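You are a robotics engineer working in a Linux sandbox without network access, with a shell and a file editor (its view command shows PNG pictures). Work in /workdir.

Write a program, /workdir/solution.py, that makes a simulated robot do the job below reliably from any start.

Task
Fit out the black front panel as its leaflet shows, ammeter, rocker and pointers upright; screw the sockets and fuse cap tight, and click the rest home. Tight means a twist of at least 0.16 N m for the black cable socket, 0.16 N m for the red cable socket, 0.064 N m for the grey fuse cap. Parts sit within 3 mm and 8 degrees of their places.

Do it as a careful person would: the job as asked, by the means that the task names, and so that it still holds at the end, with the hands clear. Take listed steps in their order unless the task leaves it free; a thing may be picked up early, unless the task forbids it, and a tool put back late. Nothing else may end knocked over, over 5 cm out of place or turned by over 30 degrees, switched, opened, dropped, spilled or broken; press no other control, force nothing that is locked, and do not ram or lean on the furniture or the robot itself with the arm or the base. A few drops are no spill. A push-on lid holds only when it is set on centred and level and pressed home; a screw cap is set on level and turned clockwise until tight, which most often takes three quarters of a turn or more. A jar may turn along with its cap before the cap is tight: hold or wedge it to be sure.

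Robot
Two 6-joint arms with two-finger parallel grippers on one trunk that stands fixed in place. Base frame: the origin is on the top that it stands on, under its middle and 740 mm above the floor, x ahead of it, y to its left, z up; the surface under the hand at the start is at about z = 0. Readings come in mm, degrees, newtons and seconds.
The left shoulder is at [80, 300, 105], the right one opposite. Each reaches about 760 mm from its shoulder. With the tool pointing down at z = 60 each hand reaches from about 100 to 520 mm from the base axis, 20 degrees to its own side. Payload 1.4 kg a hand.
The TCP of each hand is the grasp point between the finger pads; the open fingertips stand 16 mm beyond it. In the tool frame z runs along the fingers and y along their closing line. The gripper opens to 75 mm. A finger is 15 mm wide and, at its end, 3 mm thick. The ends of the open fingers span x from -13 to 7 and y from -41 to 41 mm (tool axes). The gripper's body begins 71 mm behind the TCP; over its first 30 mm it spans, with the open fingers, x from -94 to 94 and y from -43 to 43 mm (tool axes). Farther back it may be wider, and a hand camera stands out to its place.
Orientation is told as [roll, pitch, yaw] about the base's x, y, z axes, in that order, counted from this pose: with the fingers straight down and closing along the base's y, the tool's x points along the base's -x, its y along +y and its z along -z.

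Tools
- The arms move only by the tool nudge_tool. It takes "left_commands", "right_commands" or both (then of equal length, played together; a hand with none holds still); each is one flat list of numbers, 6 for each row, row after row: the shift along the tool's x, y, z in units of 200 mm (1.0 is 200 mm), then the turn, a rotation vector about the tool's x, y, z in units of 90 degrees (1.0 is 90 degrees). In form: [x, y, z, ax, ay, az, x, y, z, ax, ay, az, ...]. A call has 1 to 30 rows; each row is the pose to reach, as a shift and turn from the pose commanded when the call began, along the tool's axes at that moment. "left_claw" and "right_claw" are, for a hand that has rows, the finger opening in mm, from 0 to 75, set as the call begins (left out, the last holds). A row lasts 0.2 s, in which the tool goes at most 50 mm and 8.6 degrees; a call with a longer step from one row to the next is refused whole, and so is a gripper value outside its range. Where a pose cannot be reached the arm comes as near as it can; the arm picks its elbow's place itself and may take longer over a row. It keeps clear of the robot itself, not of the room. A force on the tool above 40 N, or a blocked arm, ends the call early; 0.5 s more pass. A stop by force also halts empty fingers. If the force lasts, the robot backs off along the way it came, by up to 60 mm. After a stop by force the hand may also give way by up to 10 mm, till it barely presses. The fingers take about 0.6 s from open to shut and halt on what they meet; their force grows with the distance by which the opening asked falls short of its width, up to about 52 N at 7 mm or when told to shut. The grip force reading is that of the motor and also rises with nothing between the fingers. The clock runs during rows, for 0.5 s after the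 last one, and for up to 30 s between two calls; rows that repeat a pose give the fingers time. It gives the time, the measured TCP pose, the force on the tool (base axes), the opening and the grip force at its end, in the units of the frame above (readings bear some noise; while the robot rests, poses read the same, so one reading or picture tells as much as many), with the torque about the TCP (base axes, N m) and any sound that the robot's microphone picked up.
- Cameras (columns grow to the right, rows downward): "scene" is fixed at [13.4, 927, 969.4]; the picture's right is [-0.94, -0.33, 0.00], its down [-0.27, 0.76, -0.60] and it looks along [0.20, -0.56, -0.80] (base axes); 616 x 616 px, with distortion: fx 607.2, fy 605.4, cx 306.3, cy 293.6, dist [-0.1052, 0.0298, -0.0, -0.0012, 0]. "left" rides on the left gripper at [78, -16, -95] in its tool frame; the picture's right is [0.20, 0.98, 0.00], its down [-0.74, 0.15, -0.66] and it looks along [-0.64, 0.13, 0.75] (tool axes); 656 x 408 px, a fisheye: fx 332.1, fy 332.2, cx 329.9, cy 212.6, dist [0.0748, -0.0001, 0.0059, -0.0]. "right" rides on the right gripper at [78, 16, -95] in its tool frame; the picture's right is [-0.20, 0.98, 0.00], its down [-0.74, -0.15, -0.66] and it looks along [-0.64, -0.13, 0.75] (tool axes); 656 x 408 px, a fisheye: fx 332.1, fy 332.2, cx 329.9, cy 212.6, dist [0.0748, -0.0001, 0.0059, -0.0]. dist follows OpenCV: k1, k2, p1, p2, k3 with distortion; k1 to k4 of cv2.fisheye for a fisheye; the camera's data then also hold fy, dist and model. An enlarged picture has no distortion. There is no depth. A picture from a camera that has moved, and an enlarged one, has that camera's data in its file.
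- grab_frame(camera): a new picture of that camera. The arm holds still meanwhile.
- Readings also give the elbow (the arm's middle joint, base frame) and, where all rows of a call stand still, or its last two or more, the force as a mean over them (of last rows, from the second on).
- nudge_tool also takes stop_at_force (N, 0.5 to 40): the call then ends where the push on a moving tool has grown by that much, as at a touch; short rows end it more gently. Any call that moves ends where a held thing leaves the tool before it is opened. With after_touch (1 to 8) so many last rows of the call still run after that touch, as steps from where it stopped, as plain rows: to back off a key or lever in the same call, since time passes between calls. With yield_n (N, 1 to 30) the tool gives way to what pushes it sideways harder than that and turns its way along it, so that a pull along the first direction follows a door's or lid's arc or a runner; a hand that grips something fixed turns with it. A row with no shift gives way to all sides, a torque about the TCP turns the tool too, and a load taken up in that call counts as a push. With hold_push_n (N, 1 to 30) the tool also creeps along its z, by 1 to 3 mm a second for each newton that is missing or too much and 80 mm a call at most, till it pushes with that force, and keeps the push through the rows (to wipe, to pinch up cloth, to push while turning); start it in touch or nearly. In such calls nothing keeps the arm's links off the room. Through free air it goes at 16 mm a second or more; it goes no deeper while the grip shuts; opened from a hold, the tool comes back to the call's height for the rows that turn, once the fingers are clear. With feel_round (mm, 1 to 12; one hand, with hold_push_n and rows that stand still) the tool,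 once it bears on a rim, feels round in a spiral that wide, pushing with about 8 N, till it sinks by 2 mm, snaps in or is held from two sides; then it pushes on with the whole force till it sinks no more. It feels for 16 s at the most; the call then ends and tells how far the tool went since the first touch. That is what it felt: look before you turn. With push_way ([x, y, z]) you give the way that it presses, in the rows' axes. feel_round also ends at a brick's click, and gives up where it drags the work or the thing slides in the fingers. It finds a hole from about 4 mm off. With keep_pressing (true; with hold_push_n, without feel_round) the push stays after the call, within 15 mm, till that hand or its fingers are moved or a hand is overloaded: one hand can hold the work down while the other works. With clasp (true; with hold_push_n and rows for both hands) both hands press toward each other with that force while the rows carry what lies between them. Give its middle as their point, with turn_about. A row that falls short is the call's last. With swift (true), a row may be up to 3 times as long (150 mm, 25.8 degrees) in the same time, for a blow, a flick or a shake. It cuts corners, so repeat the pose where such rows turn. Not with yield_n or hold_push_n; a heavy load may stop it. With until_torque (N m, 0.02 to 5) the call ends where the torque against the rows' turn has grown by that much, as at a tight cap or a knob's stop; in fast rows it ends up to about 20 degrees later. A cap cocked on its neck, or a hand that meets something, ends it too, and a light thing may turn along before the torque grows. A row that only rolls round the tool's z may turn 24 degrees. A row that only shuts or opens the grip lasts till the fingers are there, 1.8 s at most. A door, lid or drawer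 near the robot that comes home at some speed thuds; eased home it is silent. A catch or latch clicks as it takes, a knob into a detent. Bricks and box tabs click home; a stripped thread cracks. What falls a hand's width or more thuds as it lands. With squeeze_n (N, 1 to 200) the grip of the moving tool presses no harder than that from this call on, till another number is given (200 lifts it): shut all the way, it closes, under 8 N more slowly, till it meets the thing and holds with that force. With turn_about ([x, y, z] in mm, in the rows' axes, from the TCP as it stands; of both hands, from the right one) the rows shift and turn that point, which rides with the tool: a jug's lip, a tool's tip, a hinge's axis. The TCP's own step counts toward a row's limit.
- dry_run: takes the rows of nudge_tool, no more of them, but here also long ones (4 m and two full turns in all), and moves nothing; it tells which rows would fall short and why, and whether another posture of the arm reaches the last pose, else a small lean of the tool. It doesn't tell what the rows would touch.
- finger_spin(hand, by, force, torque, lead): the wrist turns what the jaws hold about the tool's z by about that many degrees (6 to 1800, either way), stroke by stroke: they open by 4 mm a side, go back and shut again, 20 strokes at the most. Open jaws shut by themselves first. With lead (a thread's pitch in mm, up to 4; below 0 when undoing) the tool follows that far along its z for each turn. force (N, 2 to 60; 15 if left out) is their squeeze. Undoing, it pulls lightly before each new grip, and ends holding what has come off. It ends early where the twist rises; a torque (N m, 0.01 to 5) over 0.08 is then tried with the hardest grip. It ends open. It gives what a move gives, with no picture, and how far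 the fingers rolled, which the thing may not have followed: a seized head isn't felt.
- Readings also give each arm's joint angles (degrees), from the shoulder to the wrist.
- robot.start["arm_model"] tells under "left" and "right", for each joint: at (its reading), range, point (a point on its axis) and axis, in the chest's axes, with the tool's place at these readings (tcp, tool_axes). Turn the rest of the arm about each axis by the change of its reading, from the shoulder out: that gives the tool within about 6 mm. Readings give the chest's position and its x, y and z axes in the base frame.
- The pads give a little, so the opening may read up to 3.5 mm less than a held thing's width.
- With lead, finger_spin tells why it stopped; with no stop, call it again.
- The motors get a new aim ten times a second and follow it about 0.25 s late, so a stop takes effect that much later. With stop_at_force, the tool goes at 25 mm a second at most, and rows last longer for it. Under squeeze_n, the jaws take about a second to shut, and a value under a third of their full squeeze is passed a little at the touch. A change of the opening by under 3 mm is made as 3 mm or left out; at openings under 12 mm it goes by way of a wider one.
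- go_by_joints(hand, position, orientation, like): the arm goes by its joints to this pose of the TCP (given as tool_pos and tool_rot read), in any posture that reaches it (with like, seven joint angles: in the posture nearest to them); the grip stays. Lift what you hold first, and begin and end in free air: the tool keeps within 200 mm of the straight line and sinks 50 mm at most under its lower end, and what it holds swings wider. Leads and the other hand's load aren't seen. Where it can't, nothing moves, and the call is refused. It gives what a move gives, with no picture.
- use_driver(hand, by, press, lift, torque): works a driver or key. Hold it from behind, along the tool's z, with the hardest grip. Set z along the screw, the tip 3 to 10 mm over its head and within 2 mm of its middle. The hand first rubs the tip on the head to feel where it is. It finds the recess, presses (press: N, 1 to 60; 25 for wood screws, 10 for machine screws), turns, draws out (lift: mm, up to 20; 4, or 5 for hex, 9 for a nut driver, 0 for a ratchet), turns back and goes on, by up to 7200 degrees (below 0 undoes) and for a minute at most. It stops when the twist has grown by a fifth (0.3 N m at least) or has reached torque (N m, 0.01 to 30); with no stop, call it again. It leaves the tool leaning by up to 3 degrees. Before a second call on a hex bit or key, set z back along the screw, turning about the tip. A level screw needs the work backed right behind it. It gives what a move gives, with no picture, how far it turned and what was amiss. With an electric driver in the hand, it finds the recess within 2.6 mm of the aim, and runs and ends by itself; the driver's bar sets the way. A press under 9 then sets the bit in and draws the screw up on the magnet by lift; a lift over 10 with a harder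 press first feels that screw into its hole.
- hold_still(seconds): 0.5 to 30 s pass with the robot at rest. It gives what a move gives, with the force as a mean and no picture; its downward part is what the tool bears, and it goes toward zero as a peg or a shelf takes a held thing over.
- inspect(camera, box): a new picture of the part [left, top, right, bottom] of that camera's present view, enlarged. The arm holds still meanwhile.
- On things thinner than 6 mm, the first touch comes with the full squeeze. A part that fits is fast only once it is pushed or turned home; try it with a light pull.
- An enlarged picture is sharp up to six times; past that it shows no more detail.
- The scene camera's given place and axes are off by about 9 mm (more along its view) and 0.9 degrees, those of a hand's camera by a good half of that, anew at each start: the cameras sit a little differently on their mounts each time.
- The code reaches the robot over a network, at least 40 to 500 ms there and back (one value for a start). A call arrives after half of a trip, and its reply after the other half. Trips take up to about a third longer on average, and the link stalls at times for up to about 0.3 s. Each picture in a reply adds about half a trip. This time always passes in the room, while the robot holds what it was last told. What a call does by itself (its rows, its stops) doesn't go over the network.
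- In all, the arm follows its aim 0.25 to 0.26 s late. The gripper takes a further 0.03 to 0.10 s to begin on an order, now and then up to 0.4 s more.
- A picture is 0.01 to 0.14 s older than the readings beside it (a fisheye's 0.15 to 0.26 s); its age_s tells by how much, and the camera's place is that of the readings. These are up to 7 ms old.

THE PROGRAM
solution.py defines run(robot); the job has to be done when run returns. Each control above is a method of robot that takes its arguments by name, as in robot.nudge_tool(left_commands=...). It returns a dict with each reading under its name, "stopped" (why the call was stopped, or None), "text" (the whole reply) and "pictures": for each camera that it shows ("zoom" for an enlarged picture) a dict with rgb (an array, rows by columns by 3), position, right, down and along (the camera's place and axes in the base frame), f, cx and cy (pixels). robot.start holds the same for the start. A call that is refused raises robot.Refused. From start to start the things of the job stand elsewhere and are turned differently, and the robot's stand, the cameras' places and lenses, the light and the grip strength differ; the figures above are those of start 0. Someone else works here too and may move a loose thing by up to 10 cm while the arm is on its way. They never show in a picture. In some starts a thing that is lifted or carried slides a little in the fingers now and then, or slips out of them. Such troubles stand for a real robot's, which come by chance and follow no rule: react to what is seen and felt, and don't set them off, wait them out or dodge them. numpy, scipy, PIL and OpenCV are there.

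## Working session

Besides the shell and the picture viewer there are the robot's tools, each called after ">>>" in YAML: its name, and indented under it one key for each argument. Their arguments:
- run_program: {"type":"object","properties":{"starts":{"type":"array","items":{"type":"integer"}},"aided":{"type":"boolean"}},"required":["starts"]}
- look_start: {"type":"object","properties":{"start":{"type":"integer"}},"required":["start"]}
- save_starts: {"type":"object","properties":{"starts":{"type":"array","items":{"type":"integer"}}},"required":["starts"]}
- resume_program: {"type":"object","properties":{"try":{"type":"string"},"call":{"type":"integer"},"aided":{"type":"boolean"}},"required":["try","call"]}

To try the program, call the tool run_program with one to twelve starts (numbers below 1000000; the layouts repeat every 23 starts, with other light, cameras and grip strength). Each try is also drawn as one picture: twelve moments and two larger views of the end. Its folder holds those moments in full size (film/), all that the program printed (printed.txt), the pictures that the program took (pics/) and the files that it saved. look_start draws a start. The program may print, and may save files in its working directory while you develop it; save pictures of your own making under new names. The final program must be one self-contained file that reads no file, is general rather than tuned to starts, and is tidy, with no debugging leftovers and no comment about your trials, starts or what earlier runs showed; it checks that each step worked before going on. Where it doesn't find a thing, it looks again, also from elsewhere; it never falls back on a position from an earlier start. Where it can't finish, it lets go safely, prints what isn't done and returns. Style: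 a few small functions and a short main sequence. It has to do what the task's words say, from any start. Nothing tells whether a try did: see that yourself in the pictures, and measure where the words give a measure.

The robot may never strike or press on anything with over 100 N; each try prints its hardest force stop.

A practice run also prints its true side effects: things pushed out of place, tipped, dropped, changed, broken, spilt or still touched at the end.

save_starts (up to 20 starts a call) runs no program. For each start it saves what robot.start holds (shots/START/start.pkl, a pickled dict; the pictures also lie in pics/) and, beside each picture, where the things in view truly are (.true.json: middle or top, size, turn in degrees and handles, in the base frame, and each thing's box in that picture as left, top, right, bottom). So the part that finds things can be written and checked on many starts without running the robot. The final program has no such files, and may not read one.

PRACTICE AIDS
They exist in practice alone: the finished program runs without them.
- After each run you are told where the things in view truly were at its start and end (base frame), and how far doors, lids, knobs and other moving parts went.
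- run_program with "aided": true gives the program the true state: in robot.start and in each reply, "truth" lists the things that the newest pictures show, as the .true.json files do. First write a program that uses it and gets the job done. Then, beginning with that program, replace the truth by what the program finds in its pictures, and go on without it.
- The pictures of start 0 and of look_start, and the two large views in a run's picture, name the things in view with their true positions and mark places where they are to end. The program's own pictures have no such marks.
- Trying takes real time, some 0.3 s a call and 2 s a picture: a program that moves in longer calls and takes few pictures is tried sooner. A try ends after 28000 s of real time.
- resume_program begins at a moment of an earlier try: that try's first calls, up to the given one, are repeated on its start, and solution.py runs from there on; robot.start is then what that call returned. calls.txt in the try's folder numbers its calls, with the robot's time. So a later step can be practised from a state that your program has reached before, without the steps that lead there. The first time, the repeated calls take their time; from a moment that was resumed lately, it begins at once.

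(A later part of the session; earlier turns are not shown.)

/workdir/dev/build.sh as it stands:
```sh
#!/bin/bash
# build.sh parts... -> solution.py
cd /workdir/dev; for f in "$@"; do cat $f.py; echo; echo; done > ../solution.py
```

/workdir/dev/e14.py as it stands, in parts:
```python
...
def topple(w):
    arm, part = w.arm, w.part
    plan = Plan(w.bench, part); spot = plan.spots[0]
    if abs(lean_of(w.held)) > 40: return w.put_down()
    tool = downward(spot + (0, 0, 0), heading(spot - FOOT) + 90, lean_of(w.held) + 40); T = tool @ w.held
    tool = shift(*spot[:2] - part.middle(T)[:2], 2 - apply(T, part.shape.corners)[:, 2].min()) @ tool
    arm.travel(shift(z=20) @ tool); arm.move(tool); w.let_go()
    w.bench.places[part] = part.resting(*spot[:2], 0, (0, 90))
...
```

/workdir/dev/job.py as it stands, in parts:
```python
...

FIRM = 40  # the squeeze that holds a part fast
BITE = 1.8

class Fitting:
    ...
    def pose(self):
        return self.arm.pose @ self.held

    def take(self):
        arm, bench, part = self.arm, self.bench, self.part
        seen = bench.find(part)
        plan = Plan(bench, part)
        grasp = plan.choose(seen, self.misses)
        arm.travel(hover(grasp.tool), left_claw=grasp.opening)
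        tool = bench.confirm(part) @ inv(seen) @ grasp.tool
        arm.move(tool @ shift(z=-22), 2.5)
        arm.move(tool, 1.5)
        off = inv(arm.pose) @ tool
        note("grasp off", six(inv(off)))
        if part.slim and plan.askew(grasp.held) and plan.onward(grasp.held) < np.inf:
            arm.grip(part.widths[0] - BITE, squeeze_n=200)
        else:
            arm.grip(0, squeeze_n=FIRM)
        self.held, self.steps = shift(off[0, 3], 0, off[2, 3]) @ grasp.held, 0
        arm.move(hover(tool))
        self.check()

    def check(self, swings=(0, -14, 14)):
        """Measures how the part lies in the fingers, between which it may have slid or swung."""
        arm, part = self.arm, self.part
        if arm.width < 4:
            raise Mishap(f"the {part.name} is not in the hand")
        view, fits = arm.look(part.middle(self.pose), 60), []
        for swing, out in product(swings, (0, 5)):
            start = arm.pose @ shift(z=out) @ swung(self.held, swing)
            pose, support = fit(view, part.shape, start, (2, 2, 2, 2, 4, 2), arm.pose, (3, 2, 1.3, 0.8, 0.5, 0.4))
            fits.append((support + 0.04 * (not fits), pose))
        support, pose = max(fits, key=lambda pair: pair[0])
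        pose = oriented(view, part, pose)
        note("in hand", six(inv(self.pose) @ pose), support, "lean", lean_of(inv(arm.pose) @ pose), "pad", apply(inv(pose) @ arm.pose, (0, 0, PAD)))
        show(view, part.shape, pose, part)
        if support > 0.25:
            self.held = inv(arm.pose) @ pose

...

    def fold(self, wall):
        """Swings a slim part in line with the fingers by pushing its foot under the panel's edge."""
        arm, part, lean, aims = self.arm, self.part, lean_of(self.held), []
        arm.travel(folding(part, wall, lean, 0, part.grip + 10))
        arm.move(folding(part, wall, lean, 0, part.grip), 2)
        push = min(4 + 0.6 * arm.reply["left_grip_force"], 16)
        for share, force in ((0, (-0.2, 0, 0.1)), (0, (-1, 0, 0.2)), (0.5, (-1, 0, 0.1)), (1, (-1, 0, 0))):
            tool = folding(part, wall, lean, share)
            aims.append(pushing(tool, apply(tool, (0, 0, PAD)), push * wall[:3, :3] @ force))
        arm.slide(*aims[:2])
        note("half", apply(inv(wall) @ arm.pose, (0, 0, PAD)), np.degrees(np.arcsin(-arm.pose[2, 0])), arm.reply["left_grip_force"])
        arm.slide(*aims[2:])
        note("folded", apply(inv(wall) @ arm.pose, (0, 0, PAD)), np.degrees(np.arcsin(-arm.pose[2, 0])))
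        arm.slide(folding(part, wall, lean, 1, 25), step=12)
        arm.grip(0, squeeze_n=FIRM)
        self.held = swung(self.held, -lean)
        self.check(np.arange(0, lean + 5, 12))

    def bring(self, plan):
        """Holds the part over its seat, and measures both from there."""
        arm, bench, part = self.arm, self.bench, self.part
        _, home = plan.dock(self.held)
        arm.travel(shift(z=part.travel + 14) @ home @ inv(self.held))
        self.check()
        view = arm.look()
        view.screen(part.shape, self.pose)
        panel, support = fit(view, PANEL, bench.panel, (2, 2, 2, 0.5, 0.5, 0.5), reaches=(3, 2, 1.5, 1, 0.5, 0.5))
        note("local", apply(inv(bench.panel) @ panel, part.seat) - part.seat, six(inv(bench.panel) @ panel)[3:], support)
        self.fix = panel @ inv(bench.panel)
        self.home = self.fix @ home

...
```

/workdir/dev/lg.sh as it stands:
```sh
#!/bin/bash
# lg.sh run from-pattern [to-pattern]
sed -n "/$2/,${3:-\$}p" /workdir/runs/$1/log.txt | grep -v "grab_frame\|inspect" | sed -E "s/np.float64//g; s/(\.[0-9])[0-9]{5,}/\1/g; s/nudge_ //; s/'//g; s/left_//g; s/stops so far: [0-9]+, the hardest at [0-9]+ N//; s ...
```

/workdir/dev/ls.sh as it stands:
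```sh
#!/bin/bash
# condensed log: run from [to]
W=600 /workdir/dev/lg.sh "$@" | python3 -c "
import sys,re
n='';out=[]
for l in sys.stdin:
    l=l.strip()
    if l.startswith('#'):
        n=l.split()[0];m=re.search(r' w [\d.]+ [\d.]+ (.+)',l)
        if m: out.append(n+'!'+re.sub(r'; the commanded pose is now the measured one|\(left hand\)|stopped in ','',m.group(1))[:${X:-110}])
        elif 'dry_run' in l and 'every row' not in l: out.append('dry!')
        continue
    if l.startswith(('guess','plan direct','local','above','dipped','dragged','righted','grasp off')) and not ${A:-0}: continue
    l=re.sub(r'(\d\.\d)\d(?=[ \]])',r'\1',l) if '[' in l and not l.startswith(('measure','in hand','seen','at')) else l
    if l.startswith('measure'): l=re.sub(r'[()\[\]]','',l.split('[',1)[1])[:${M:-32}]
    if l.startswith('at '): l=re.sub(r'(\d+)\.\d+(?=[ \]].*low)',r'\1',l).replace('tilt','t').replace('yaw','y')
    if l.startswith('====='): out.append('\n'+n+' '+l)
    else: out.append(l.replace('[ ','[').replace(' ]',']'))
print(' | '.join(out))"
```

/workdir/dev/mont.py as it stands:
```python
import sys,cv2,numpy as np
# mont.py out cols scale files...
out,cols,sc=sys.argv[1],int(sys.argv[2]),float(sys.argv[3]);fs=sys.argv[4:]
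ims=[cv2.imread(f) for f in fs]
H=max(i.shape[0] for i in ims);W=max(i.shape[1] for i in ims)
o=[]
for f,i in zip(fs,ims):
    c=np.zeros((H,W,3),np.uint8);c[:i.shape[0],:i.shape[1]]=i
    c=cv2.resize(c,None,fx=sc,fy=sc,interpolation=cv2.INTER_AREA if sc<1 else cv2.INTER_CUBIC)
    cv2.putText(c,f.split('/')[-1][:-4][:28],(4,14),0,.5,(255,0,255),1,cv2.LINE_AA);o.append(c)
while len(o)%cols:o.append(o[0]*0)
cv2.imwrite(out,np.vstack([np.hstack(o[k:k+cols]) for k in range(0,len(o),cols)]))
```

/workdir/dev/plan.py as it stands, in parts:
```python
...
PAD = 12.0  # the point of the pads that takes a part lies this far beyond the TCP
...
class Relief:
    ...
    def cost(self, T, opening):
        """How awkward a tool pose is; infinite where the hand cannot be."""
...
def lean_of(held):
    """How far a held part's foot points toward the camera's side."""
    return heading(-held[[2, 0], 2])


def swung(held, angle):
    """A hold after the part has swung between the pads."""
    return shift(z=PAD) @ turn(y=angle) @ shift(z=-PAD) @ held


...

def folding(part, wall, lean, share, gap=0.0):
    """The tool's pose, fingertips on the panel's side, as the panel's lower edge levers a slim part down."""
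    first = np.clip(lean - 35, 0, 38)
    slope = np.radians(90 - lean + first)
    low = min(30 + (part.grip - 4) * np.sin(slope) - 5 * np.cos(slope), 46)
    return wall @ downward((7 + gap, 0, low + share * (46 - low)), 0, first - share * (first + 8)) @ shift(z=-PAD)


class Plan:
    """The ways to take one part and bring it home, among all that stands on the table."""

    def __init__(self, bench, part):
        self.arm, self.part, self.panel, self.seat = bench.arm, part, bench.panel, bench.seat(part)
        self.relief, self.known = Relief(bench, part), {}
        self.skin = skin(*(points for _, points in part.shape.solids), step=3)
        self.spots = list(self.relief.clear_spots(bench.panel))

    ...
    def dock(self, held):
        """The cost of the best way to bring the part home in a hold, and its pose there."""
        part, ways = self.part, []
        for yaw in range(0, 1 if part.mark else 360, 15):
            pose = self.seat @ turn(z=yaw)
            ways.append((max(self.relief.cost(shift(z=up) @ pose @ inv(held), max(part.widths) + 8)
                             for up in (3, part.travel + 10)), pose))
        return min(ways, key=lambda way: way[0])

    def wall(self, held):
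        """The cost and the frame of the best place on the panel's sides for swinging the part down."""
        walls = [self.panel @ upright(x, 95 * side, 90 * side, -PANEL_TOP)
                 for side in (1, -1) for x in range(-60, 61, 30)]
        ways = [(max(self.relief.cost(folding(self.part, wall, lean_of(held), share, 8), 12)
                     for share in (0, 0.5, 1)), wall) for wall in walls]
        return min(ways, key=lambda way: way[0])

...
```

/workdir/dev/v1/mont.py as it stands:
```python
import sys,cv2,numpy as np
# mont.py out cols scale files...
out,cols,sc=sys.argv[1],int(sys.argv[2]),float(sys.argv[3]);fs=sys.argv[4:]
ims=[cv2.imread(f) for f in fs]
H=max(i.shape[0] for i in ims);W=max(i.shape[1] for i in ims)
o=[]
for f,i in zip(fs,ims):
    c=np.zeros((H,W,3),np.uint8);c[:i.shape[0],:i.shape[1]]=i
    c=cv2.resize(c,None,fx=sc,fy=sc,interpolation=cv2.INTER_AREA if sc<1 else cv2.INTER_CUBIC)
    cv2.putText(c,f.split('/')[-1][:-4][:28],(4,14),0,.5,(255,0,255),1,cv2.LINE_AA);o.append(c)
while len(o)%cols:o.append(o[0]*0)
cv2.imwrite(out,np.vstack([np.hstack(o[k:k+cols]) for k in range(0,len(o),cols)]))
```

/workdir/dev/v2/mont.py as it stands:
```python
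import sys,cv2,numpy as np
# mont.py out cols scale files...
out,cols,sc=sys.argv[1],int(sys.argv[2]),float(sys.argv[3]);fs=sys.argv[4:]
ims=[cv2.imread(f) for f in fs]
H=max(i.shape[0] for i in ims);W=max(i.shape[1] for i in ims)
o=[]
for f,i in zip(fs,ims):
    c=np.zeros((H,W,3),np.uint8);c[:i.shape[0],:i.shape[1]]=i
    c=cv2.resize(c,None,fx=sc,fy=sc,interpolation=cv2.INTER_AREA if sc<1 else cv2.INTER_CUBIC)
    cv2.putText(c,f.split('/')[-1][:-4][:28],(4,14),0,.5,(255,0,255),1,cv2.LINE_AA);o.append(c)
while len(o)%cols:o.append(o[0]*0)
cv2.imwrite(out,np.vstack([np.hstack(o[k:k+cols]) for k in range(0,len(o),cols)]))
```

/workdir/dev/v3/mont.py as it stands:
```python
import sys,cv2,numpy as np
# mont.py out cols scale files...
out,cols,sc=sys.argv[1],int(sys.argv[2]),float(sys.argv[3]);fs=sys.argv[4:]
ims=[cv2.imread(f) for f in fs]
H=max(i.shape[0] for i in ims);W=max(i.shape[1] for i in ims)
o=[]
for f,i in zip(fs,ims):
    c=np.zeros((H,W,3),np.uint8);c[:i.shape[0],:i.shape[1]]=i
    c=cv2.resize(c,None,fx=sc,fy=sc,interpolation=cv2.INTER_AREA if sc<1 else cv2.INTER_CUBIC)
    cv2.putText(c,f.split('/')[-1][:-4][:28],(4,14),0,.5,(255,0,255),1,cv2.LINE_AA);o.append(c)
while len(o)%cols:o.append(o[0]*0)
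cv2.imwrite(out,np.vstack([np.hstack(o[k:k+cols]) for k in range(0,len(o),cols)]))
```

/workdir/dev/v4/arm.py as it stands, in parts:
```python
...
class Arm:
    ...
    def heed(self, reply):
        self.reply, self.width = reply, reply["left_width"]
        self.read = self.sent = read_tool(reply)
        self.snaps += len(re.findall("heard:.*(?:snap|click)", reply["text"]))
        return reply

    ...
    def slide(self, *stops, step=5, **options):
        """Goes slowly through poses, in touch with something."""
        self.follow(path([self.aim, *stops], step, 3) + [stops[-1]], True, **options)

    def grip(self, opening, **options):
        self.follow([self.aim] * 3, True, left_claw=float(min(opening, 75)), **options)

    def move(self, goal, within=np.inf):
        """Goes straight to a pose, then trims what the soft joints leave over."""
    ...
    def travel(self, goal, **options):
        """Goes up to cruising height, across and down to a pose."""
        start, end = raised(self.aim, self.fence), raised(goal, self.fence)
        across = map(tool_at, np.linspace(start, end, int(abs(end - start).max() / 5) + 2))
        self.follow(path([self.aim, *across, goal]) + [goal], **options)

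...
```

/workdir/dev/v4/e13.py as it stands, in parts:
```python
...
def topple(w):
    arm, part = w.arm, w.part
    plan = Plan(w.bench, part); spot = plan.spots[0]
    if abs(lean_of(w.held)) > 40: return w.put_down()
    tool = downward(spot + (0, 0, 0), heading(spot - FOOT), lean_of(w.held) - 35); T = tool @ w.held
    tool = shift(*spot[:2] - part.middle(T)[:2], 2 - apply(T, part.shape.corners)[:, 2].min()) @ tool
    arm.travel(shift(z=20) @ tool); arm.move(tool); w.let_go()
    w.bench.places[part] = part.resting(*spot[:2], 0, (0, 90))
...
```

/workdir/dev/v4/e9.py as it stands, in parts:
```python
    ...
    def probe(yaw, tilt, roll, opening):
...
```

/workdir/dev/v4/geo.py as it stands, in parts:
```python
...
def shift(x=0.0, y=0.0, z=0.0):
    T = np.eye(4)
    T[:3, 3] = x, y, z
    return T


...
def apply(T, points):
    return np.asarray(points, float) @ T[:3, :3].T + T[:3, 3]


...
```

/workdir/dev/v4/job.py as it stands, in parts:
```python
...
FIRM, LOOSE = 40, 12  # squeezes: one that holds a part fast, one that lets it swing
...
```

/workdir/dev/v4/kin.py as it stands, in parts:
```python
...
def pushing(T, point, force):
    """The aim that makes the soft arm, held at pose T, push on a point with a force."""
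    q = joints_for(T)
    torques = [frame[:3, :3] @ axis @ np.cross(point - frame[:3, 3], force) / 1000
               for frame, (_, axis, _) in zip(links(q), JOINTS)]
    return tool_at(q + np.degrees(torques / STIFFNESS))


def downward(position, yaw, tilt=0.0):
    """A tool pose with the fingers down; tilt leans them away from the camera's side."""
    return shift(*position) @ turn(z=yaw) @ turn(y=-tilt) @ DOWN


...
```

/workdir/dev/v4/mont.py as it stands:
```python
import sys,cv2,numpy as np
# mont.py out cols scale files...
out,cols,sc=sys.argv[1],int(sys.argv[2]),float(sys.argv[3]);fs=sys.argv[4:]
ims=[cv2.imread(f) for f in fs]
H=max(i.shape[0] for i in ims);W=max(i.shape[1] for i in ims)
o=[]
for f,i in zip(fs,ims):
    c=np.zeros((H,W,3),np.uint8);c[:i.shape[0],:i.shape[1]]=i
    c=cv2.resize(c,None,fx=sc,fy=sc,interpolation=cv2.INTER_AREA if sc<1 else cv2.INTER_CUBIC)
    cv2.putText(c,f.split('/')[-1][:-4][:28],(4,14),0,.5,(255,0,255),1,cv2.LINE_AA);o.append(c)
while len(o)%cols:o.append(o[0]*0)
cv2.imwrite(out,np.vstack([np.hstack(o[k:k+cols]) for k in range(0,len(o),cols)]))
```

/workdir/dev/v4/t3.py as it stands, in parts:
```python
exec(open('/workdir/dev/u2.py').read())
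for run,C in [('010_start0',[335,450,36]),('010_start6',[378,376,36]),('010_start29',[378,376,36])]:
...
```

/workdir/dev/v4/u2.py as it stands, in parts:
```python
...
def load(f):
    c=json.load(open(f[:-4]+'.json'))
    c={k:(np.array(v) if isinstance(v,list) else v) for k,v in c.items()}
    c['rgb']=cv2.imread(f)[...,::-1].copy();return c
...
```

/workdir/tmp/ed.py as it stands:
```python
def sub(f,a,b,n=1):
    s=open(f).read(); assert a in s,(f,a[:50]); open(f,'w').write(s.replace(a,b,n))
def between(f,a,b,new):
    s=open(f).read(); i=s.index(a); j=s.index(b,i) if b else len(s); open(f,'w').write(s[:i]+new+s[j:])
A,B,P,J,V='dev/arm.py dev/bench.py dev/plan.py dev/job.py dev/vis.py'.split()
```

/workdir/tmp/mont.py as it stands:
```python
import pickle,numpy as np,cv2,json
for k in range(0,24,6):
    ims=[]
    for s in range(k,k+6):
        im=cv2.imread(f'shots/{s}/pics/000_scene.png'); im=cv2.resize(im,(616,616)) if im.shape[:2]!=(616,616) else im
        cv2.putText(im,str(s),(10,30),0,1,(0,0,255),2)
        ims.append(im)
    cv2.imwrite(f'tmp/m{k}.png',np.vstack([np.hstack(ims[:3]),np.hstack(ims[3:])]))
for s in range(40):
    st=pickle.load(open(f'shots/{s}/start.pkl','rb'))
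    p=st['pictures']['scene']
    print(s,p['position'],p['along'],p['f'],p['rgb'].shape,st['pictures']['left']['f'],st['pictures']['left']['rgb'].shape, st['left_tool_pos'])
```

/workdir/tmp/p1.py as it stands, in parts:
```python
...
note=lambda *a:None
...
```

```bash
cd /workdir; cat > tmp/e.py <<'E'
exec(open('/workdir/tmp/ed.py').read())
between(P,'def folding(','class Plan:','''def folding(part, wall, lean):
    """The tool's poses that put a slim part's foot under the panel's edge, rise and end on the panel's side."""
    tilt = max(lean - 88, 0)
    low = min(20 + part.grip * np.cos(np.radians(lean - tilt)), 45)
    stages = (part.grip + 10, low, tilt), (16, low, tilt), (15, 45, 0), (7, 46, -8)
    return [wall @ downward((out, 0, up), 0, tilt) @ shift(z=-PAD) for out, up, tilt in stages]


''')
between(P,'''        ways = [(max(self.relief.cost(folding(''','''        return min(ways''','''        ways = [(max(self.relief.cost(T, 12) for T in folding(self.part, wall, lean_of(held))[:3]), wall)
                for wall in walls]
''')
between(J,'    def fold(self, wall):','    def bring(','''    def fold(self, wall):
        """Swings a slim part in line with the fingers, by the panel's lower edge as a lever."""
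        arm, lean = self.arm, lean_of(self.held)
        outside, under, risen, beside = folding(self.part, wall, lean)
        arm.travel(shift(z=15) @ outside)
        arm.move(outside, 1.5)
        push = wall[:3, :3] * min(4 + 0.6 * arm.reply["left_grip_force"], 16)
        arm.slide(under, pushing(risen, risen[:3, 3], push @ (-0.25, 0, 0.45)))
        note("half", apply(inv(wall) @ arm.pose, (0, 0, PAD)), np.degrees(np.arcsin(-arm.pose[2, 0])), arm.reply["left_grip_force"])
        arm.slide(pushing(beside, beside[:3, 3], push @ (-1, 0, 0)))
        note("folded", apply(inv(wall) @ arm.pose, (0, 0, PAD)), np.degrees(np.arcsin(-arm.pose[2, 0])))
        arm.slide(shift(*25 * wall[:3, 0]) @ beside, step=12)
        arm.grip(0, squeeze_n=FIRM)
        self.held = swung(self.held, -lean)
        self.check(np.arange(0, lean + 5, 12))

''')
sub('dev/e14.py','lean_of(w.held) + 40','lean_of(w.held) - 35')
E
python3 tmp/e.py; dev/build.sh geo kin vis models parts match arm panel bench plan job tail e14; python3 -c "import solution"; time python3 tmp/p1.py 5 9 13
```

```text
5 11 amm:5(3) roc:47(10)>-33>0(2) gre:15(13)>15>-5(5)F yel:0(2)>0>-5(5)F bla:0(2) red:0(2) fus:0(2) fus:0(2) red:15(6) blu:0(3)
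9 7 amm:0(3) roc:7(4)>15>35(7)>-43>-0(2) gre:-5(7)F yel:-5(5)F bla:0(3) red:0(3) fus:0(2) fus:0(3) red:0(3) blu:0(2)
13 8 amm:5(4) roc:42(37)>-33>0(2) gre:-5(5)F yel:15(10)>15>-5(5)F bla:0(3) red:0(2) fus:0(3) fus:0(3) red:0(3) blu:0(2)
real	0m26.876s
user	0m25.929s
sys	0m1.144s
```

>>> run_program:
  starts: [0,5,9,13,16,21]
  aided: true

```text
start 0: the program ran to its end; ended at 704 s after 3003 calls; force stops 0; side effects: none; picture: runs/025_start0/film.png
truly, at the start (base frame, mm): panel fuse middle [250.0, 160.0, 19.0], turned 104.0 degrees; ammeter middle [388.0, 633.0, 18.0], turned -103.0 degrees; mains rocker middle [363.0, 223.0, 17.0], turned -92.0 degrees; green lamp lens middle [132.0, 339.0, 8.0], turned 52.0 degrees; yellow lamp lens middle [454.0, 132.0, 8.0], turned 40.0 degrees; black cable socket middle [409.0, 738.0, 17.0], turned -79.0 degrees; red cable socket middle [100.0, 463.0, 17.0], turned 90.0 degrees; grey fuse cap middle [166.0, 605.0, 10.0], turned -132.0 degrees; red pointer knob middle [278.0, 700.0, 11.0], turned -130.0 degrees; blue pointer knob middle [426.0, 283.0, 11.0], turned -34.0 degrees; red scrap tray middle [300.0, -340.0, 15.0], turned -90.0 degrees; red guard knob middle [220.0, -235.0, 9.0], turned 180.0 degrees; panel leaflet middle [568.0, 458.0, 133.0], turned -93.0 degrees; drive leaflet middle [579.0, -125.0, 133.0], turned -90.0 degrees; worn drive roller middle [410.0, 45.0, 6.0], turned -90.0 degrees; yellow roller knob middle [340.0, 45.0, 9.0], turned 180.0 degrees
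truly, at the end (base frame, mm): panel fuse middle [250.0, 160.0, 19.0], turned 104.0 degrees; ammeter middle [388.0, 633.0, 18.0], turned -103.0 degrees; mains rocker middle [363.0, 223.0, 17.0], turned -92.0 degrees; green lamp lens middle [132.0, 339.0, 8.0], turned 52.0 degrees; yellow lamp lens middle [454.0, 132.0, 8.0], turned 40.0 degrees; black cable socket middle [409.0, 738.0, 17.0], turned -79.0 degrees; red cable socket middle [100.0, 463.0, 17.0], turned 90.0 degrees; grey fuse cap middle [166.0, 605.0, 10.0], turned -132.0 degrees; red pointer knob middle [278.0, 700.0, 11.0], turned -130.0 degrees; blue pointer knob middle [426.0, 283.0, 11.0], turned -34.0 degrees; red scrap tray middle [300.0, -340.0, 15.0], turned -90.0 degrees; red guard knob middle [220.0, -235.0, 9.0], turned 180.0 degrees; drive leaflet middle [579.0, -125.0, 133.0], turned -90.0 degrees; clear roller guard middle [215.0, -115.0, 6.0], turned -90.0 degrees; new drive roller middle [250.0, 45.0, 6.0], turned -65.0 degrees; yellow roller knob middle [340.0, 45.0, 9.0], turned 180.0 degrees

start 5: the program ran to its end; ended at 484 s after 239 calls; force stops 0; side effects: none; picture: runs/025_start5/film.png
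truly, at the start (base frame, mm): ammeter middle [411.0, 520.0, 18.0], turned -119.0 degrees; mains rocker middle [412.0, 22.0, 12.0], turned 61.0 degrees; green lamp lens middle [384.0, 215.0, 8.0], turned -121.0 degrees; yellow lamp lens middle [256.0, 199.0, 8.0], turned 88.0 degrees; black cable socket middle [150.0, 494.0, 17.0], turned 100.0 degrees; red cable socket middle [215.0, 257.0, 17.0], turned -114.0 degrees; grey fuse cap middle [269.0, 556.0, 10.0], turned 68.0 degrees; red pointer knob middle [218.0, 344.0, 11.0], turned -173.0 degrees; blue pointer knob middle [416.0, 114.0, 11.0], turned 34.0 degrees; red guard knob middle [270.0, -335.0, 9.0], turned 180.0 degrees; red scrap tray middle [350.0, -440.0, 15.0], turned -90.0 degrees; clear roller guard middle [265.0, -215.0, 6.0], turned -90.0 degrees; panel leaflet middle [620.0, 352.0, 133.0], turned -90.0 degrees; drive leaflet middle [629.0, -225.0, 133.0], turned -90.0 degrees; yellow roller knob middle [390.0, -55.0, 9.0], turned 180.0 degrees; worn drive roller middle [460.0, -55.0, 6.0], turned -90.0 degrees
truly, at the end (base frame, mm): panel fuse middle [224.0, 59.0, 5.0], turned 126.0 degrees; ammeter middle [411.0, 520.0, 18.0], turned -119.0 degrees; mains rocker middle [412.0, 22.0, 12.0], turned 61.0 degrees; green lamp lens middle [308.0, 120.0, 8.0], turned 103.0 degrees; yellow lamp lens middle [159.0, 137.0, 8.0], turned -55.0 degrees; black cable socket middle [150.0, 494.0, 17.0], turned 100.0 degrees; red cable socket middle [215.0, 257.0, 17.0], turned -114.0 degrees; grey fuse cap middle [269.0, 556.0, 10.0], turned 68.0 degrees; red pointer knob middle [218.0, 344.0, 11.0], turned -173.0 degrees; blue pointer knob middle [416.0, 114.0, 11.0], turned 34.0 degrees; new drive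 roller middle [300.0, -55.0, 6.0], turned -65.0 degrees; red guard knob middle [270.0, -335.0, 9.0], turned 180.0 degrees; red scrap tray middle [350.0, -440.0, 15.0], turned -90.0 degrees; clear roller guard middle [265.0, -215.0, 6.0], turned -90.0 degrees; yellow roller knob middle [390.0, -55.0, 9.0], turned 180.0 degrees; drive leaflet middle [629.0, -225.0, 133.0], turned -90.0 degrees

start 9: the program ran to its end; ended at 637 s after 268 calls; force stops 0; side effects: none; picture: runs/025_start9/film.png
truly, at the start (base frame, mm): panel fuse middle [256.0, 136.0, 19.0], turned -143.0 degrees; ammeter middle [375.0, 604.0, 18.0], turned 145.0 degrees; mains rocker middle [489.0, 187.0, 12.0], turned 78.0 degrees; green lamp lens middle [378.0, 154.0, 8.0], turned 94.0 degrees; yellow lamp lens middle [330.0, 174.0, 8.0], turned 59.0 degrees; black cable socket middle [229.0, 659.0, 17.0], turned -80.0 degrees; red cable socket middle [418.0, 232.0, 17.0], turned -118.0 degrees; grey fuse cap middle [110.0, 664.0, 10.0], turned 85.0 degrees; red pointer knob middle [120.0, 447.0, 11.0], turned -129.0 degrees; blue pointer knob middle [327.0, 319.0, 11.0], turned 88.0 degrees; red scrap tray middle [300.0, -340.0, 15.0], turned -90.0 degrees; red guard knob middle [220.0, -235.0, 9.0], turned 180.0 degrees; panel leaflet middle [579.0, 465.0, 133.0], turned -90.0 degrees; drive leaflet middle [579.0, -125.0, 133.0], turned -90.0 degrees; worn drive roller middle [410.0, 45.0, 6.0], turned -90.0 degrees; yellow roller knob middle [340.0, 45.0, 9.0], turned 180.0 degrees
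truly, at the end (base frame, mm): panel fuse middle [292.0, 354.0, 17.0], turned -2.0 degrees; ammeter middle [375.0, 604.0, 18.0], turned 145.0 degrees; mains rocker middle [489.0, 187.0, 12.0], turned 78.0 degrees; green lamp lens middle [65.0, 559.0, 8.0], turned 64.0 degrees; yellow lamp lens middle [353.0, 167.0, 8.0], turned 172.0 degrees; black cable socket middle [229.0, 659.0, 17.0], turned -80.0 degrees; red cable socket middle [430.0, 209.0, 16.0], turned -110.0 degrees; grey fuse cap middle [110.0, 664.0, 10.0], turned 85.0 degrees; red pointer knob middle [120.0, 447.0, 11.0], turned -129.0 degrees; red scrap tray middle [300.0, -340.0, 15.0], turned -90.0 degrees; drive leaflet middle [579.0, -125.0, 133.0], turned -90.0 degrees; clear roller guard middle [215.0, -115.0, 6.0], turned -90.0 degrees; panel leaflet middle [579.0, 465.0, 133.0], turned -90.0 degrees; yellow roller knob middle [340.0, 45.0, 9.0], turned 180.0 degrees; new drive roller middle [250.0, 45.0, 6.0], turned -65.0 degrees; worn drive roller middle [410.0, 45.0, 6.0], turned -90.0 degrees

start 13: the program ran to its end; ended at 597 s after 275 calls; force stops 0; side effects: none; picture: runs/025_start13/film.png
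truly, at the start (base frame, mm): panel fuse middle [398.0, 124.0, 19.0], turned -167.0 degrees; ammeter middle [356.0, 640.0, 18.0], turned 57.0 degrees; mains rocker middle [454.0, 259.0, 12.0], turned 143.0 degrees; green lamp lens middle [205.0, 334.0, 8.0], turned 94.0 degrees; yellow lamp lens middle [220.0, 466.0, 8.0], turned 55.0 degrees; black cable socket middle [259.0, 580.0, 17.0], turned -178.0 degrees; red cable socket middle [168.0, 222.0, 17.0], turned 102.0 degrees; grey fuse cap middle [387.0, 551.0, 10.0], turned -118.0 degrees; red pointer knob middle [332.0, 534.0, 11.0], turned 75.0 degrees; blue pointer knob middle [262.0, 193.0, 11.0], turned -135.0 degrees; red scrap tray middle [350.0, -390.0, 15.0], turned -90.0 degrees; red guard knob middle [270.0, -285.0, 9.0], turned 180.0 degrees; clear roller guard middle [265.0, -165.0, 6.0], turned -90.0 degrees; drive leaflet middle [629.0, -175.0, 133.0], turned -90.0 degrees; yellow roller knob middle [390.0, -5.0, 9.0], turned 180.0 degrees; worn drive roller middle [460.0, -5.0, 6.0], turned -90.0 degrees
truly, at the end (base frame, mm): panel fuse middle [380.0, 106.0, 5.0], turned 147.0 degrees; ammeter middle [356.0, 640.0, 18.0], turned 57.0 degrees; mains rocker middle [454.0, 259.0, 12.0], turned 143.0 degrees; green lamp lens middle [109.0, 561.0, 8.0], turned 85.0 degrees; yellow lamp lens middle [205.0, 112.0, 8.0], turned -58.0 degrees; black cable socket middle [259.0, 580.0, 17.0], turned -178.0 degrees; red cable socket middle [168.0, 222.0, 17.0], turned 102.0 degrees; grey fuse cap middle [387.0, 551.0, 10.0], turned -118.0 degrees; red pointer knob middle [332.0, 534.0, 11.0], turned 75.0 degrees; blue pointer knob middle [262.0, 193.0, 11.0], turned -135.0 degrees; yellow roller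 knob middle [390.0, -5.0, 9.0], turned 180.0 degrees; red scrap tray middle [350.0, -390.0, 15.0], turned -90.0 degrees; new drive roller middle [300.0, -5.0, 6.0], turned -65.0 degrees; worn drive roller middle [460.0, -5.0, 6.0], turned -90.0 degrees; red guard knob middle [270.0, -285.0, 9.0], turned 180.0 degrees; clear roller guard middle [265.0, -165.0, 6.0], turned -90.0 degrees

start 16: the program ran to its end; ended at 504 s after 248 calls; force stops 0; side effects: none; picture: runs/025_start16/film.png
truly, at the start (base frame, mm): panel fuse middle [279.0, 148.0, 19.0], turned -39.0 degrees; ammeter middle [361.0, 625.0, 18.0], turned -19.0 degrees; mains rocker middle [368.0, 228.0, 17.0], turned -139.0 degrees; green lamp lens middle [173.0, 227.0, 8.0], turned 108.0 degrees; yellow lamp lens middle [159.0, 412.0, 8.0], turned 29.0 degrees; black cable socket middle [377.0, 707.0, 17.0], turned 147.0 degrees; red cable socket middle [429.0, 262.0, 17.0], turned 164.0 degrees; grey fuse cap middle [433.0, 590.0, 10.0], turned -149.0 degrees; red pointer knob middle [139.0, 620.0, 11.0], turned 153.0 degrees; blue pointer knob middle [202.0, 281.0, 11.0], turned 158.0 degrees; red scrap tray middle [300.0, -340.0, 15.0], turned -90.0 degrees; red guard knob middle [220.0, -235.0, 9.0], turned 180.0 degrees; drive leaflet middle [579.0, -125.0, 133.0], turned -90.0 degrees; clear roller guard middle [215.0, -115.0, 6.0], turned -90.0 degrees; worn drive roller middle [410.0, 45.0, 6.0], turned -90.0 degrees; yellow roller knob middle [340.0, 45.0, 9.0], turned 180.0 degrees
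truly, at the end (base frame, mm): panel fuse middle [285.0, 154.0, 5.0], turned -33.0 degrees; ammeter middle [361.0, 625.0, 18.0], turned -19.0 degrees; mains rocker middle [372.0, 224.0, 17.0], turned -138.0 degrees; green lamp lens middle [196.0, 181.0, 8.0], turned 149.0 degrees; yellow lamp lens middle [103.0, 489.0, 8.0], turned -112.0 degrees; black cable socket middle [377.0, 707.0, 17.0], turned 147.0 degrees; red cable socket middle [429.0, 262.0, 17.0], turned 164.0 degrees; red pointer knob middle [139.0, 620.0, 11.0], turned 153.0 degrees; blue pointer knob middle [202.0, 281.0, 11.0], turned 158.0 degrees; new drive roller middle [250.0, 45.0, 6.0], turned -65.0 degrees; yellow roller knob middle [340.0, 45.0, 9.0], turned 180.0 degrees; red scrap tray middle [300.0, -340.0, 15.0], turned -90.0 degrees; worn drive roller middle [410.0, 45.0, 6.0], turned -90.0 degrees; red guard knob middle [220.0, -235.0, 9.0], turned 180.0 degrees; drive leaflet middle [579.0, -125.0, 133.0], turned -90.0 degrees; clear roller guard middle [215.0, -115.0, 6.0], turned -90.0 degrees

start 21: the program ran to its end; ended at 570 s after 254 calls; force stops 0; side effects: none; picture: runs/025_start21/film.png
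truly, at the start (base frame, mm): panel fuse middle [174.0, 149.0, 19.0], turned -2.0 degrees; ammeter middle [424.0, 453.0, 18.0], turned -31.0 degrees; mains rocker middle [437.0, 56.0, 12.0], turned -4.0 degrees; green lamp lens middle [178.0, 215.0, 8.0], turned 145.0 degrees; yellow lamp lens middle [427.0, 105.0, 8.0], turned -109.0 degrees; black cable socket middle [379.0, 528.0, 17.0], turned 165.0 degrees; red cable socket middle [52.0, 141.0, 17.0], turned 10.0 degrees; grey fuse cap middle [246.0, 433.0, 10.0], turned 105.0 degrees; red pointer knob middle [332.0, 414.0, 11.0], turned -43.0 degrees; blue pointer knob middle [115.0, 6.0, 11.0], turned -154.0 degrees; drive leaflet middle [579.0, -325.0, 133.0], turned -90.0 degrees; worn drive roller middle [410.0, -155.0, 6.0], turned -90.0 degrees; yellow roller knob middle [340.0, -155.0, 9.0], turned 180.0 degrees; clear roller guard middle [215.0, -315.0, 6.0], turned -90.0 degrees; new drive roller middle [250.0, -155.0, 6.0], turned -65.0 degrees; red guard knob middle [220.0, -435.0, 9.0], turned 180.0 degrees
truly, at the end (base frame, mm): panel fuse middle [304.0, -15.0, 5.0], turned 126.0 degrees; ammeter middle [424.0, 453.0, 18.0], turned -31.0 degrees; mains rocker middle [437.0, 56.0, 12.0], turned -4.0 degrees; green lamp lens middle [247.0, -15.0, 8.0], turned 115.0 degrees; yellow lamp lens middle [198.0, 55.0, 8.0], turned 76.0 degrees; black cable socket middle [379.0, 528.0, 17.0], turned 165.0 degrees; red cable socket middle [52.0, 141.0, 17.0], turned 10.0 degrees; grey fuse cap middle [246.0, 433.0, 10.0], turned 105.0 degrees; red pointer knob middle [332.0, 414.0, 11.0], turned -43.0 degrees; blue pointer knob middle [115.0, 6.0, 11.0], turned -154.0 degrees; yellow roller knob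 middle [340.0, -155.0, 9.0], turned 180.0 degrees; new drive roller middle [250.0, -155.0, 6.0], turned -65.0 degrees; drive leaflet middle [579.0, -325.0, 133.0], turned -90.0 degrees; worn drive roller middle [410.0, -155.0, 6.0], turned -90.0 degrees; clear roller guard middle [215.0, -315.0, 6.0], turned -90.0 degrees; red guard knob middle [220.0, -435.0, 9.0], turned 180.0 degrees
```

```bash
cd /workdir; for s in 5 9 13 16 21; do echo "--- $s"; dev/ls.sh 025_start$s "=====" | tr '|' '\n' | grep -E "=====|half|folded|RESULT|MISHAP|!|CRASH" | tr '\n' '|' | sed 's/#[0-9]* =====/\n/g' | cut -c1-420; echo; done; grep -h -B1 RESULT runs/025_*/log.txt | grep "in hand" | sed 's/.*\] \([0-9.]*\) lean.*/\1/' | tr '\n' ' '
```

```text
--- 5
 ===== green lens 1.8 | half [12.9 0.6 45.3] -0.7 6.2 | folded [6.9 0.8 48.1] -7.81 | RESULT green lens 1.8 (5.9 13.0) 84.6 1.1 [0.3 0.0 23.4] 36.3 12.5 |
 green lens 2.4 | half [12.0 0.6 46.1] -0.4 13.5 | folded [4.7 1.0 51.4] -7.84 | RESULT green lens 2.4 (13.6 12.8) 89.6 0.0 [2.0 0.2 24.8] 36.7 12.5 |
 yellow lens 1.8 | #125!row 3 : the held thing left the tool | MISHAP stopped in row 3 (left hand): the held thing left the tool; the commanded pose is now the measured one |
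 yellow lens 2.4 | half [11.7 0.0 47.] -0.4 14.2 | folded [4.2 0.3 50.8] -7.7 | RESULT yellow lens 2.4 (14.2 12.8) 84.8 -0.9 [-0.0 0.1 22.5] 36.5 12.5 |
 fuse 1.8 | half [12.9 -0.1 43.7] -0.5 7.6 | folded [4.6 -0.3 49.4] -8.49 | RESULT fuse 1.8 (7.7 9.3) 89.8 4.6 [-1.2 0.6 30.8] 39.6 8.4 |
 fuse 2.4 | half [10.9 -1.6 33.1] -0.4 33.7 | folded [8.2 -2.0 35.3] -6.03 | RESULT fuse 2.4 (34.0 8.7) 89.9 50.1 [1.4 0.8 31.7] 39.0 8.4 |
 fuse 1.4 | half [13.4 -2.8 36.8] 0.4 7.0 | folded [4.8 -2.3 46.8] -7.45 | RESULT fuse 1.4 (6.9 9.3) 90.0 4.8 [-0.7 0.5 31.6] 36.7 8.4|

--- 9
 ===== green lens 1.8 | half [14.4 -0.3 42.7] 0.3 6.8 | folded [8.0 -0.2 47.2] -6.73 | RESULT green lens 1.8 (6.4 13.1) 90.5 67.9 [3.6 -1.6 23.6] 34.2 12.4 |
 green lens 2.4 | half [13.1 0.4 45.7] -0.0 7.1 | folded [7.0 -0.2 48.8] -7.63 | RESULT green lens 2.4 (7.5 13.1) 89.8 -0.0 [1.9 -0.6 25.1] 36.5 12.4 |
 yellow lens 1.8 | half [15.2 -0.4 44.1] 0.4 5.8 | folded [10.4 -0.6 47.4] -6.6 | RESULT yellow lens 1.8 (6.3 13.3) 90.0 -0.3 [3.0 -0.0 24.8] 35.7 12.4 |
 yellow lens 2.4 | half [14.2 2.8 45.9] 0.0 6.8 | folded [8.8 2.0 50.0] -7.08 | RESULT yellow lens 2.4 (6.5 13.0) 94.7 -1.8 [1.1 -0.6 22.0] 36.4 12.4 |
 fuse 1.8 | half [10.6 -0.0 38.9] -0.4 28.7 | folded [4.5 -0.9 47.0] -7.53 | RESULT fuse 1.8 (30.1 8.6) 89.4 -0.6 [0.7 0.2 34.2] 37.5 8.5 |
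 fuse 2.4 | half [13.8 -2.0 33.5] 0.5 7.6 | folded [10.8 -2.4 37.4] -5.89 | RESULT fuse 2.4 (7.3 9.2) 89.7 44.1 [-2.9 -0.7 34.1] 36.8 8.5 |
 fuse 1.4 | half [15.1 -2.1 37.3] 0.3 6.5 | #266!row 4 : the held thing left the tool | MISHAP stopped in row 4 (left hand): the held thing left the tool; the commanded pose is now the measured one|

--- 13
 ===== green lens 1.8 | half [14.6 -0.0 43.9] -0.4 5.8 | folded [7.8 -1.2 47.6] -7.2 | RESULT green lens 1.8 (5.4 13.2) 85.7 -1.1 [0.6 -0.7 25.1] 35.4 12.5 |
 green lens 2.4 | half [14.4 0.7 41.6] -0.3 12.1 | folded [6.4 -0.6 49.3] -7.74 | RESULT green lens 2.4 (8.6 13.0) 84.6 -1.3 [-0.0 -1.1 25.1] 35.1 12.5 |
 yellow lens 1.8 | half [13.4 0.2 43.6] -0.2 5.9 | folded [6.0 -0.8 48.2] -7.38 | RESULT yellow lens 1.8 (6.4 13.2) 84.5 47.3 [1.3 -1.5 23.2] 33.2 12.5 |
 yellow lens 2.4 | half [14.7 -0.9 36.7] -0.7 13.3 | folded [4.9 -2.6 45.0] -8.36 | RESULT yellow lens 2.4 (13.5 12.8) 84.2 -0.9 [0.7 -1.4 23.9] 35.8 12.5 |
 fuse 1.8 | half [12.3 0.0 34.9] -0.6 7.7 | folded [9.7 -0.9 35.6] -6.53 | RESULT fuse 1.8 (7.9 9.2) 84.5 46.0 [-4.4 -1.6 33.4] 37.1 8.5 |
 fuse 2.4 | half [11.0 -1.6 29.5] -0.9 30.0 | folded [2.4 -4.6 27.6] -7.43 | RESULT fuse 2.4 (30.7 8.5) 84.1 63.2 [-1.1 -1.2 31.3] 37.6 8.5 |
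 fuse 1.4 | half [12.8 1.4 35.9] -0.2 6.2 | folded [10.8 0.6 36.9] -5.9 | RESULT fuse 1.4 (6.5 9.2) 83.8 39.5 [-2.7 -1.4 33.0] 37.3 8.5|

--- 16
 ===== green lens 1.8 | dry! | dry! | dry! | half [13.0 0.7 47.7] -0.5 6.5 | folded [6.7 0.8 52.2] -7.58 | RESULT green lens 1.8 (5.5 13.3) 89.6 62.5 [-1.3 -1.0 23.9] 34.0 12.5 |
 green lens 2.4 | half [14.3 0.3 37.2] 0.6 13.7 | folded [5.1 1.0 49.6] -7.79 | RESULT green lens 2.4 (13.5 12.9) 89.9 -0.6 [0.4 -0.9 24.4] 35.5 12.5 |
 yellow lens 1.8 | #131!row 3 : the held thing left the tool | MISHAP stopped in row 3 (left hand): the held thing left the tool; the commanded pose is now the measured one |
 yellow lens 2.4 | half [16.7 1.0 45.2] 1.0 8.6 | folded [11.2 0.1 48.6] -6.01 | RESULT yellow lens 2.4 (9.9 13.3) 89.7 -3.5 [3.2 -0.9 26.6] 36.5 12.5 |
 fuse 1.8 | half [11.5 2.1 38.3] -0.5 9.0 | folded [8.8 1.2 41.5] -7.6 | RESULT fuse 1.8 (8.9 9.4) 90.9 37.6 [-3.2 -0.3 33.8] 36.9 8.6 |
 fuse 2.4 | half [11.9 -1.1 32.7] -0.2 13.0 | folded [10.0 -2. 33.1] -5.62 | RESULT fuse 2.4 (8.6 9.0) 88.3 62.3 [-2.4 -0.7 33.0] 51.2 8.6 |
 fuse 1.4 | half [13.4 -0.3 35.4] 0.5 7.3 | folded [11.4 -0.8 37.8] -5.61 | RESULT fuse 1.4 (7.4 9.4) 89.6 37.4 [0.0 -0.6 33.2] 37.2 8.6|

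--- 21
 ===== green lens 1.8 | half [13.5 -1.4 43.4] 0.0 6.1 | folded [7.5 -1.6 47.6] -7.7 | RESULT green lens 1.8 (6.5 13.3) 91.7 0.9 [1.8 0.3 25.9] 36.6 12.4 |
 green lens 2.4 | half [13.6 3.0 37.7] 0.0 14.3 | folded [4.2 3.5 47.8] -7.86 | RESULT green lens 2.4 (13.8 12.8) 90.0 -3.6 [0.7 0.3 23.7] 30.7 12.4 |
 yellow lens 1.8 | half [13.3 0.5 43.5] 0.0 6.8 | folded [7.9 1.0 46.1] -6.99 | RESULT yellow lens 1.8 (5.9 13.1) 85.1 0.0 [0.7 -0.3 23.8] 33.2 12.4 |
 yellow lens 2.4 | half [14.8 -0.2 41.7] -0.2 12.6 | folded [6.3 -0.7 48.7] -8.49 | RESULT yellow lens 2.4 (8.2 12.9) 90.2 -7.4 [1.1 0.1 23.3] 30.9 12.4 |
 fuse 1.8 | half [8.5 -4.0 26.3] -1.5 31.3 | folded [1.4 -5.4 25.5] -8.84 | RESULT fuse 1.8 (31.3 8.7) 90.0 84.9 [0.1 0.0 32.2] 39.6 8.5 |
 fuse 2.4 | half [12.0 3.4 32.7] -0.0 13.0 | folded [10.1 4.1 33.4] -5.92 | RESULT fuse 2.4 (9.1 9.2) 89.2 69.1 [-6.1 0.4 34.4] 30.8 8.7 |
 fuse 1.4 | half [13.7 2.0 34.7] 0.2 5.8 | folded [11.4 2.7 37.6] -5.98 | RESULT fuse 1.4 (6.1 9.2) 89.5 35.5 [-0.4 0.3 33.5] 38.3 8.5|

0.41 0.37 0.28 0.3 0.49 0.39 0.55 0.31 0.42 0.5 0.62 0.63 0.51 0.3 0.31 0.35 0.72 0.31 0.55 0.48 0.34 0.19 0.29 0.68 0.57 0.66 0.26 0.23 0.26 0.43 0.5 0.54 
```

```bash
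cd /workdir; fs=""; for s in 5 9 13 16 21; do for n in $(grep -B2 RESULT runs/025_start$s/log.txt | grep inspect | sed 's/.*#\([0-9]*\).*/\1/'); do f=$(ls runs/025_start$s/s$(printf %03d $n)_*.png); cp $f tmp/f_${s}_$n.png; fs="$fs tmp/f_${s}_$n.png"; done; done; python3 dev/mont.py tmp/m.png 8 0.62 $fs
```

```text
(no output)
```

View /workdir/tmp/m.png

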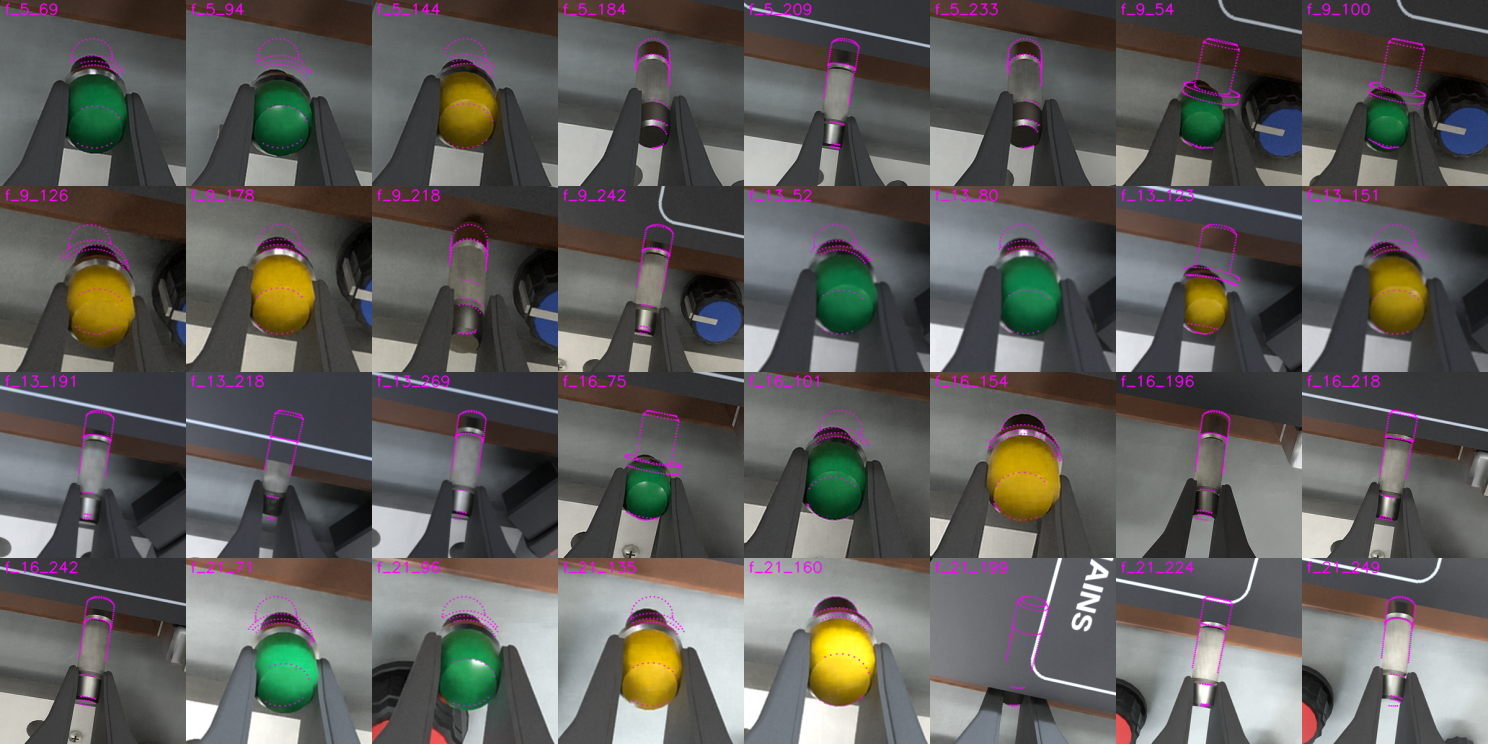

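```bash
cd /workdir; cat > tmp/e.py <<'E'
exec(open('/workdir/tmp/ed.py').read())
sub(P,'''    stages = (part.grip + 10, low, tilt), (16, low, tilt), (15, 45, 0), (7, 46, -8)
''','''    stages = ((part.grip + 10, low, tilt), (part.grip - 8, low, tilt), (0.7 * part.grip, 45, 0),
              (7, 46, 3 * (part.widths[0] - 12)))
''')
sub(J,'''        arm.slide(under, pushing(risen, risen[:3, 3], push @ (-0.25, 0, 0.45)))
''','''        arm.slide(under, pushing(risen, risen[:3, 3], push @ (-0.15, 0, 0.45)))
        for _ in range(4):
            lag = (risen - arm.pose)[2, 3]
            if lag > 3:
                arm.slide(shift(z=min(lag, 10)) @ arm.aim)
''')
sub(J,'''        self.held = swung(self.held, -lean)
        self.check(np.arange(0, lean + 5, 12))''','''        self.held = swung(self.held, -lean)
        self.check((0, *range(-24, 40, 7)))''')
sub(J,'''FIRM = 40  # the squeeze that holds a part fast
BITE = 1.8''','''FIRM, LOOSE = 40, 13  # squeezes: one that holds a part fast, one that lets it swing''')
sub(J,'''            arm.grip(part.widths[0] - BITE, squeeze_n=200)
''','''            self.pinch()
''')
sub(J,'''    def check(self, swings''','''    def pinch(self):
        """Shuts the fingers lightly; on a thin thing they often overshoot, and then try anew."""
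        arm = self.arm
        for attempt in range(5):
            if attempt:
                arm.grip(arm.width + 8)
            arm.grip(0, squeeze_n=LOOSE)
            if arm.heed(arm.robot.hold_still(seconds=1))["left_grip_force"] < 1.5 * LOOSE:
                break

    def check(self, swings''')
E
python3 tmp/e.py; cat > tmp/q3.py <<'E'
exec(open('/workdir/dev/u2.py').read())
D=pickle.load(open('/workdir/runs/025_start0/probe.pkl','rb'))
from collections import Counter
print(Counter(re.sub(r'[-\d.]+','N',d[3])[:200] for d in D).most_common(12))
E
python3 tmp/q3.py
```

```text
[('every row is in reach', 2145), ("left hand would fall short: row N (row N: the arm would meet the robot's body; short by N mm and N degrees; no clear posture reaches the last pose from here; it does with the tool turned by [N, N, N] ", 398), ("left hand would fall short: row N (row N: the arm would meet the robot's body; short by N mm and N degrees; no clear posture reaches the last pose from here)", 390), ("left hand would fall short: row N (row N: the arm would meet the robot's body; short by N mm and N degrees; another posture of the arm reaches the last pose)", 26), ('left hand would fall short: row N (row N: joint N at its end (N is at the shoulder); short by N mm and N degrees; another posture of the arm reaches the last pose)', 20), ('left hand would fall short: row N (row N: joint N at its end (N is at the shoulder); short by N mm and N degrees; no clear posture reaches the last pose from here)', 14), ('left hand would fall short: row N (row N: joint N at its end (N is at the shoulder); short by N mm and N degrees; no clear posture reaches the last pose from here; it does with the tool turned by [N, ', 5), ('left hand would fall short: row N (row N: joint N, N at its end (N is at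 the shoulder); short by N mm and N degrees; another posture of the arm reaches the last pose)', 1), ("left hand would fall short: row N (row N: the arm can't take that pose from this posture; short by N mm and N degrees; another posture of the arm reaches the last pose)", 1)]
```

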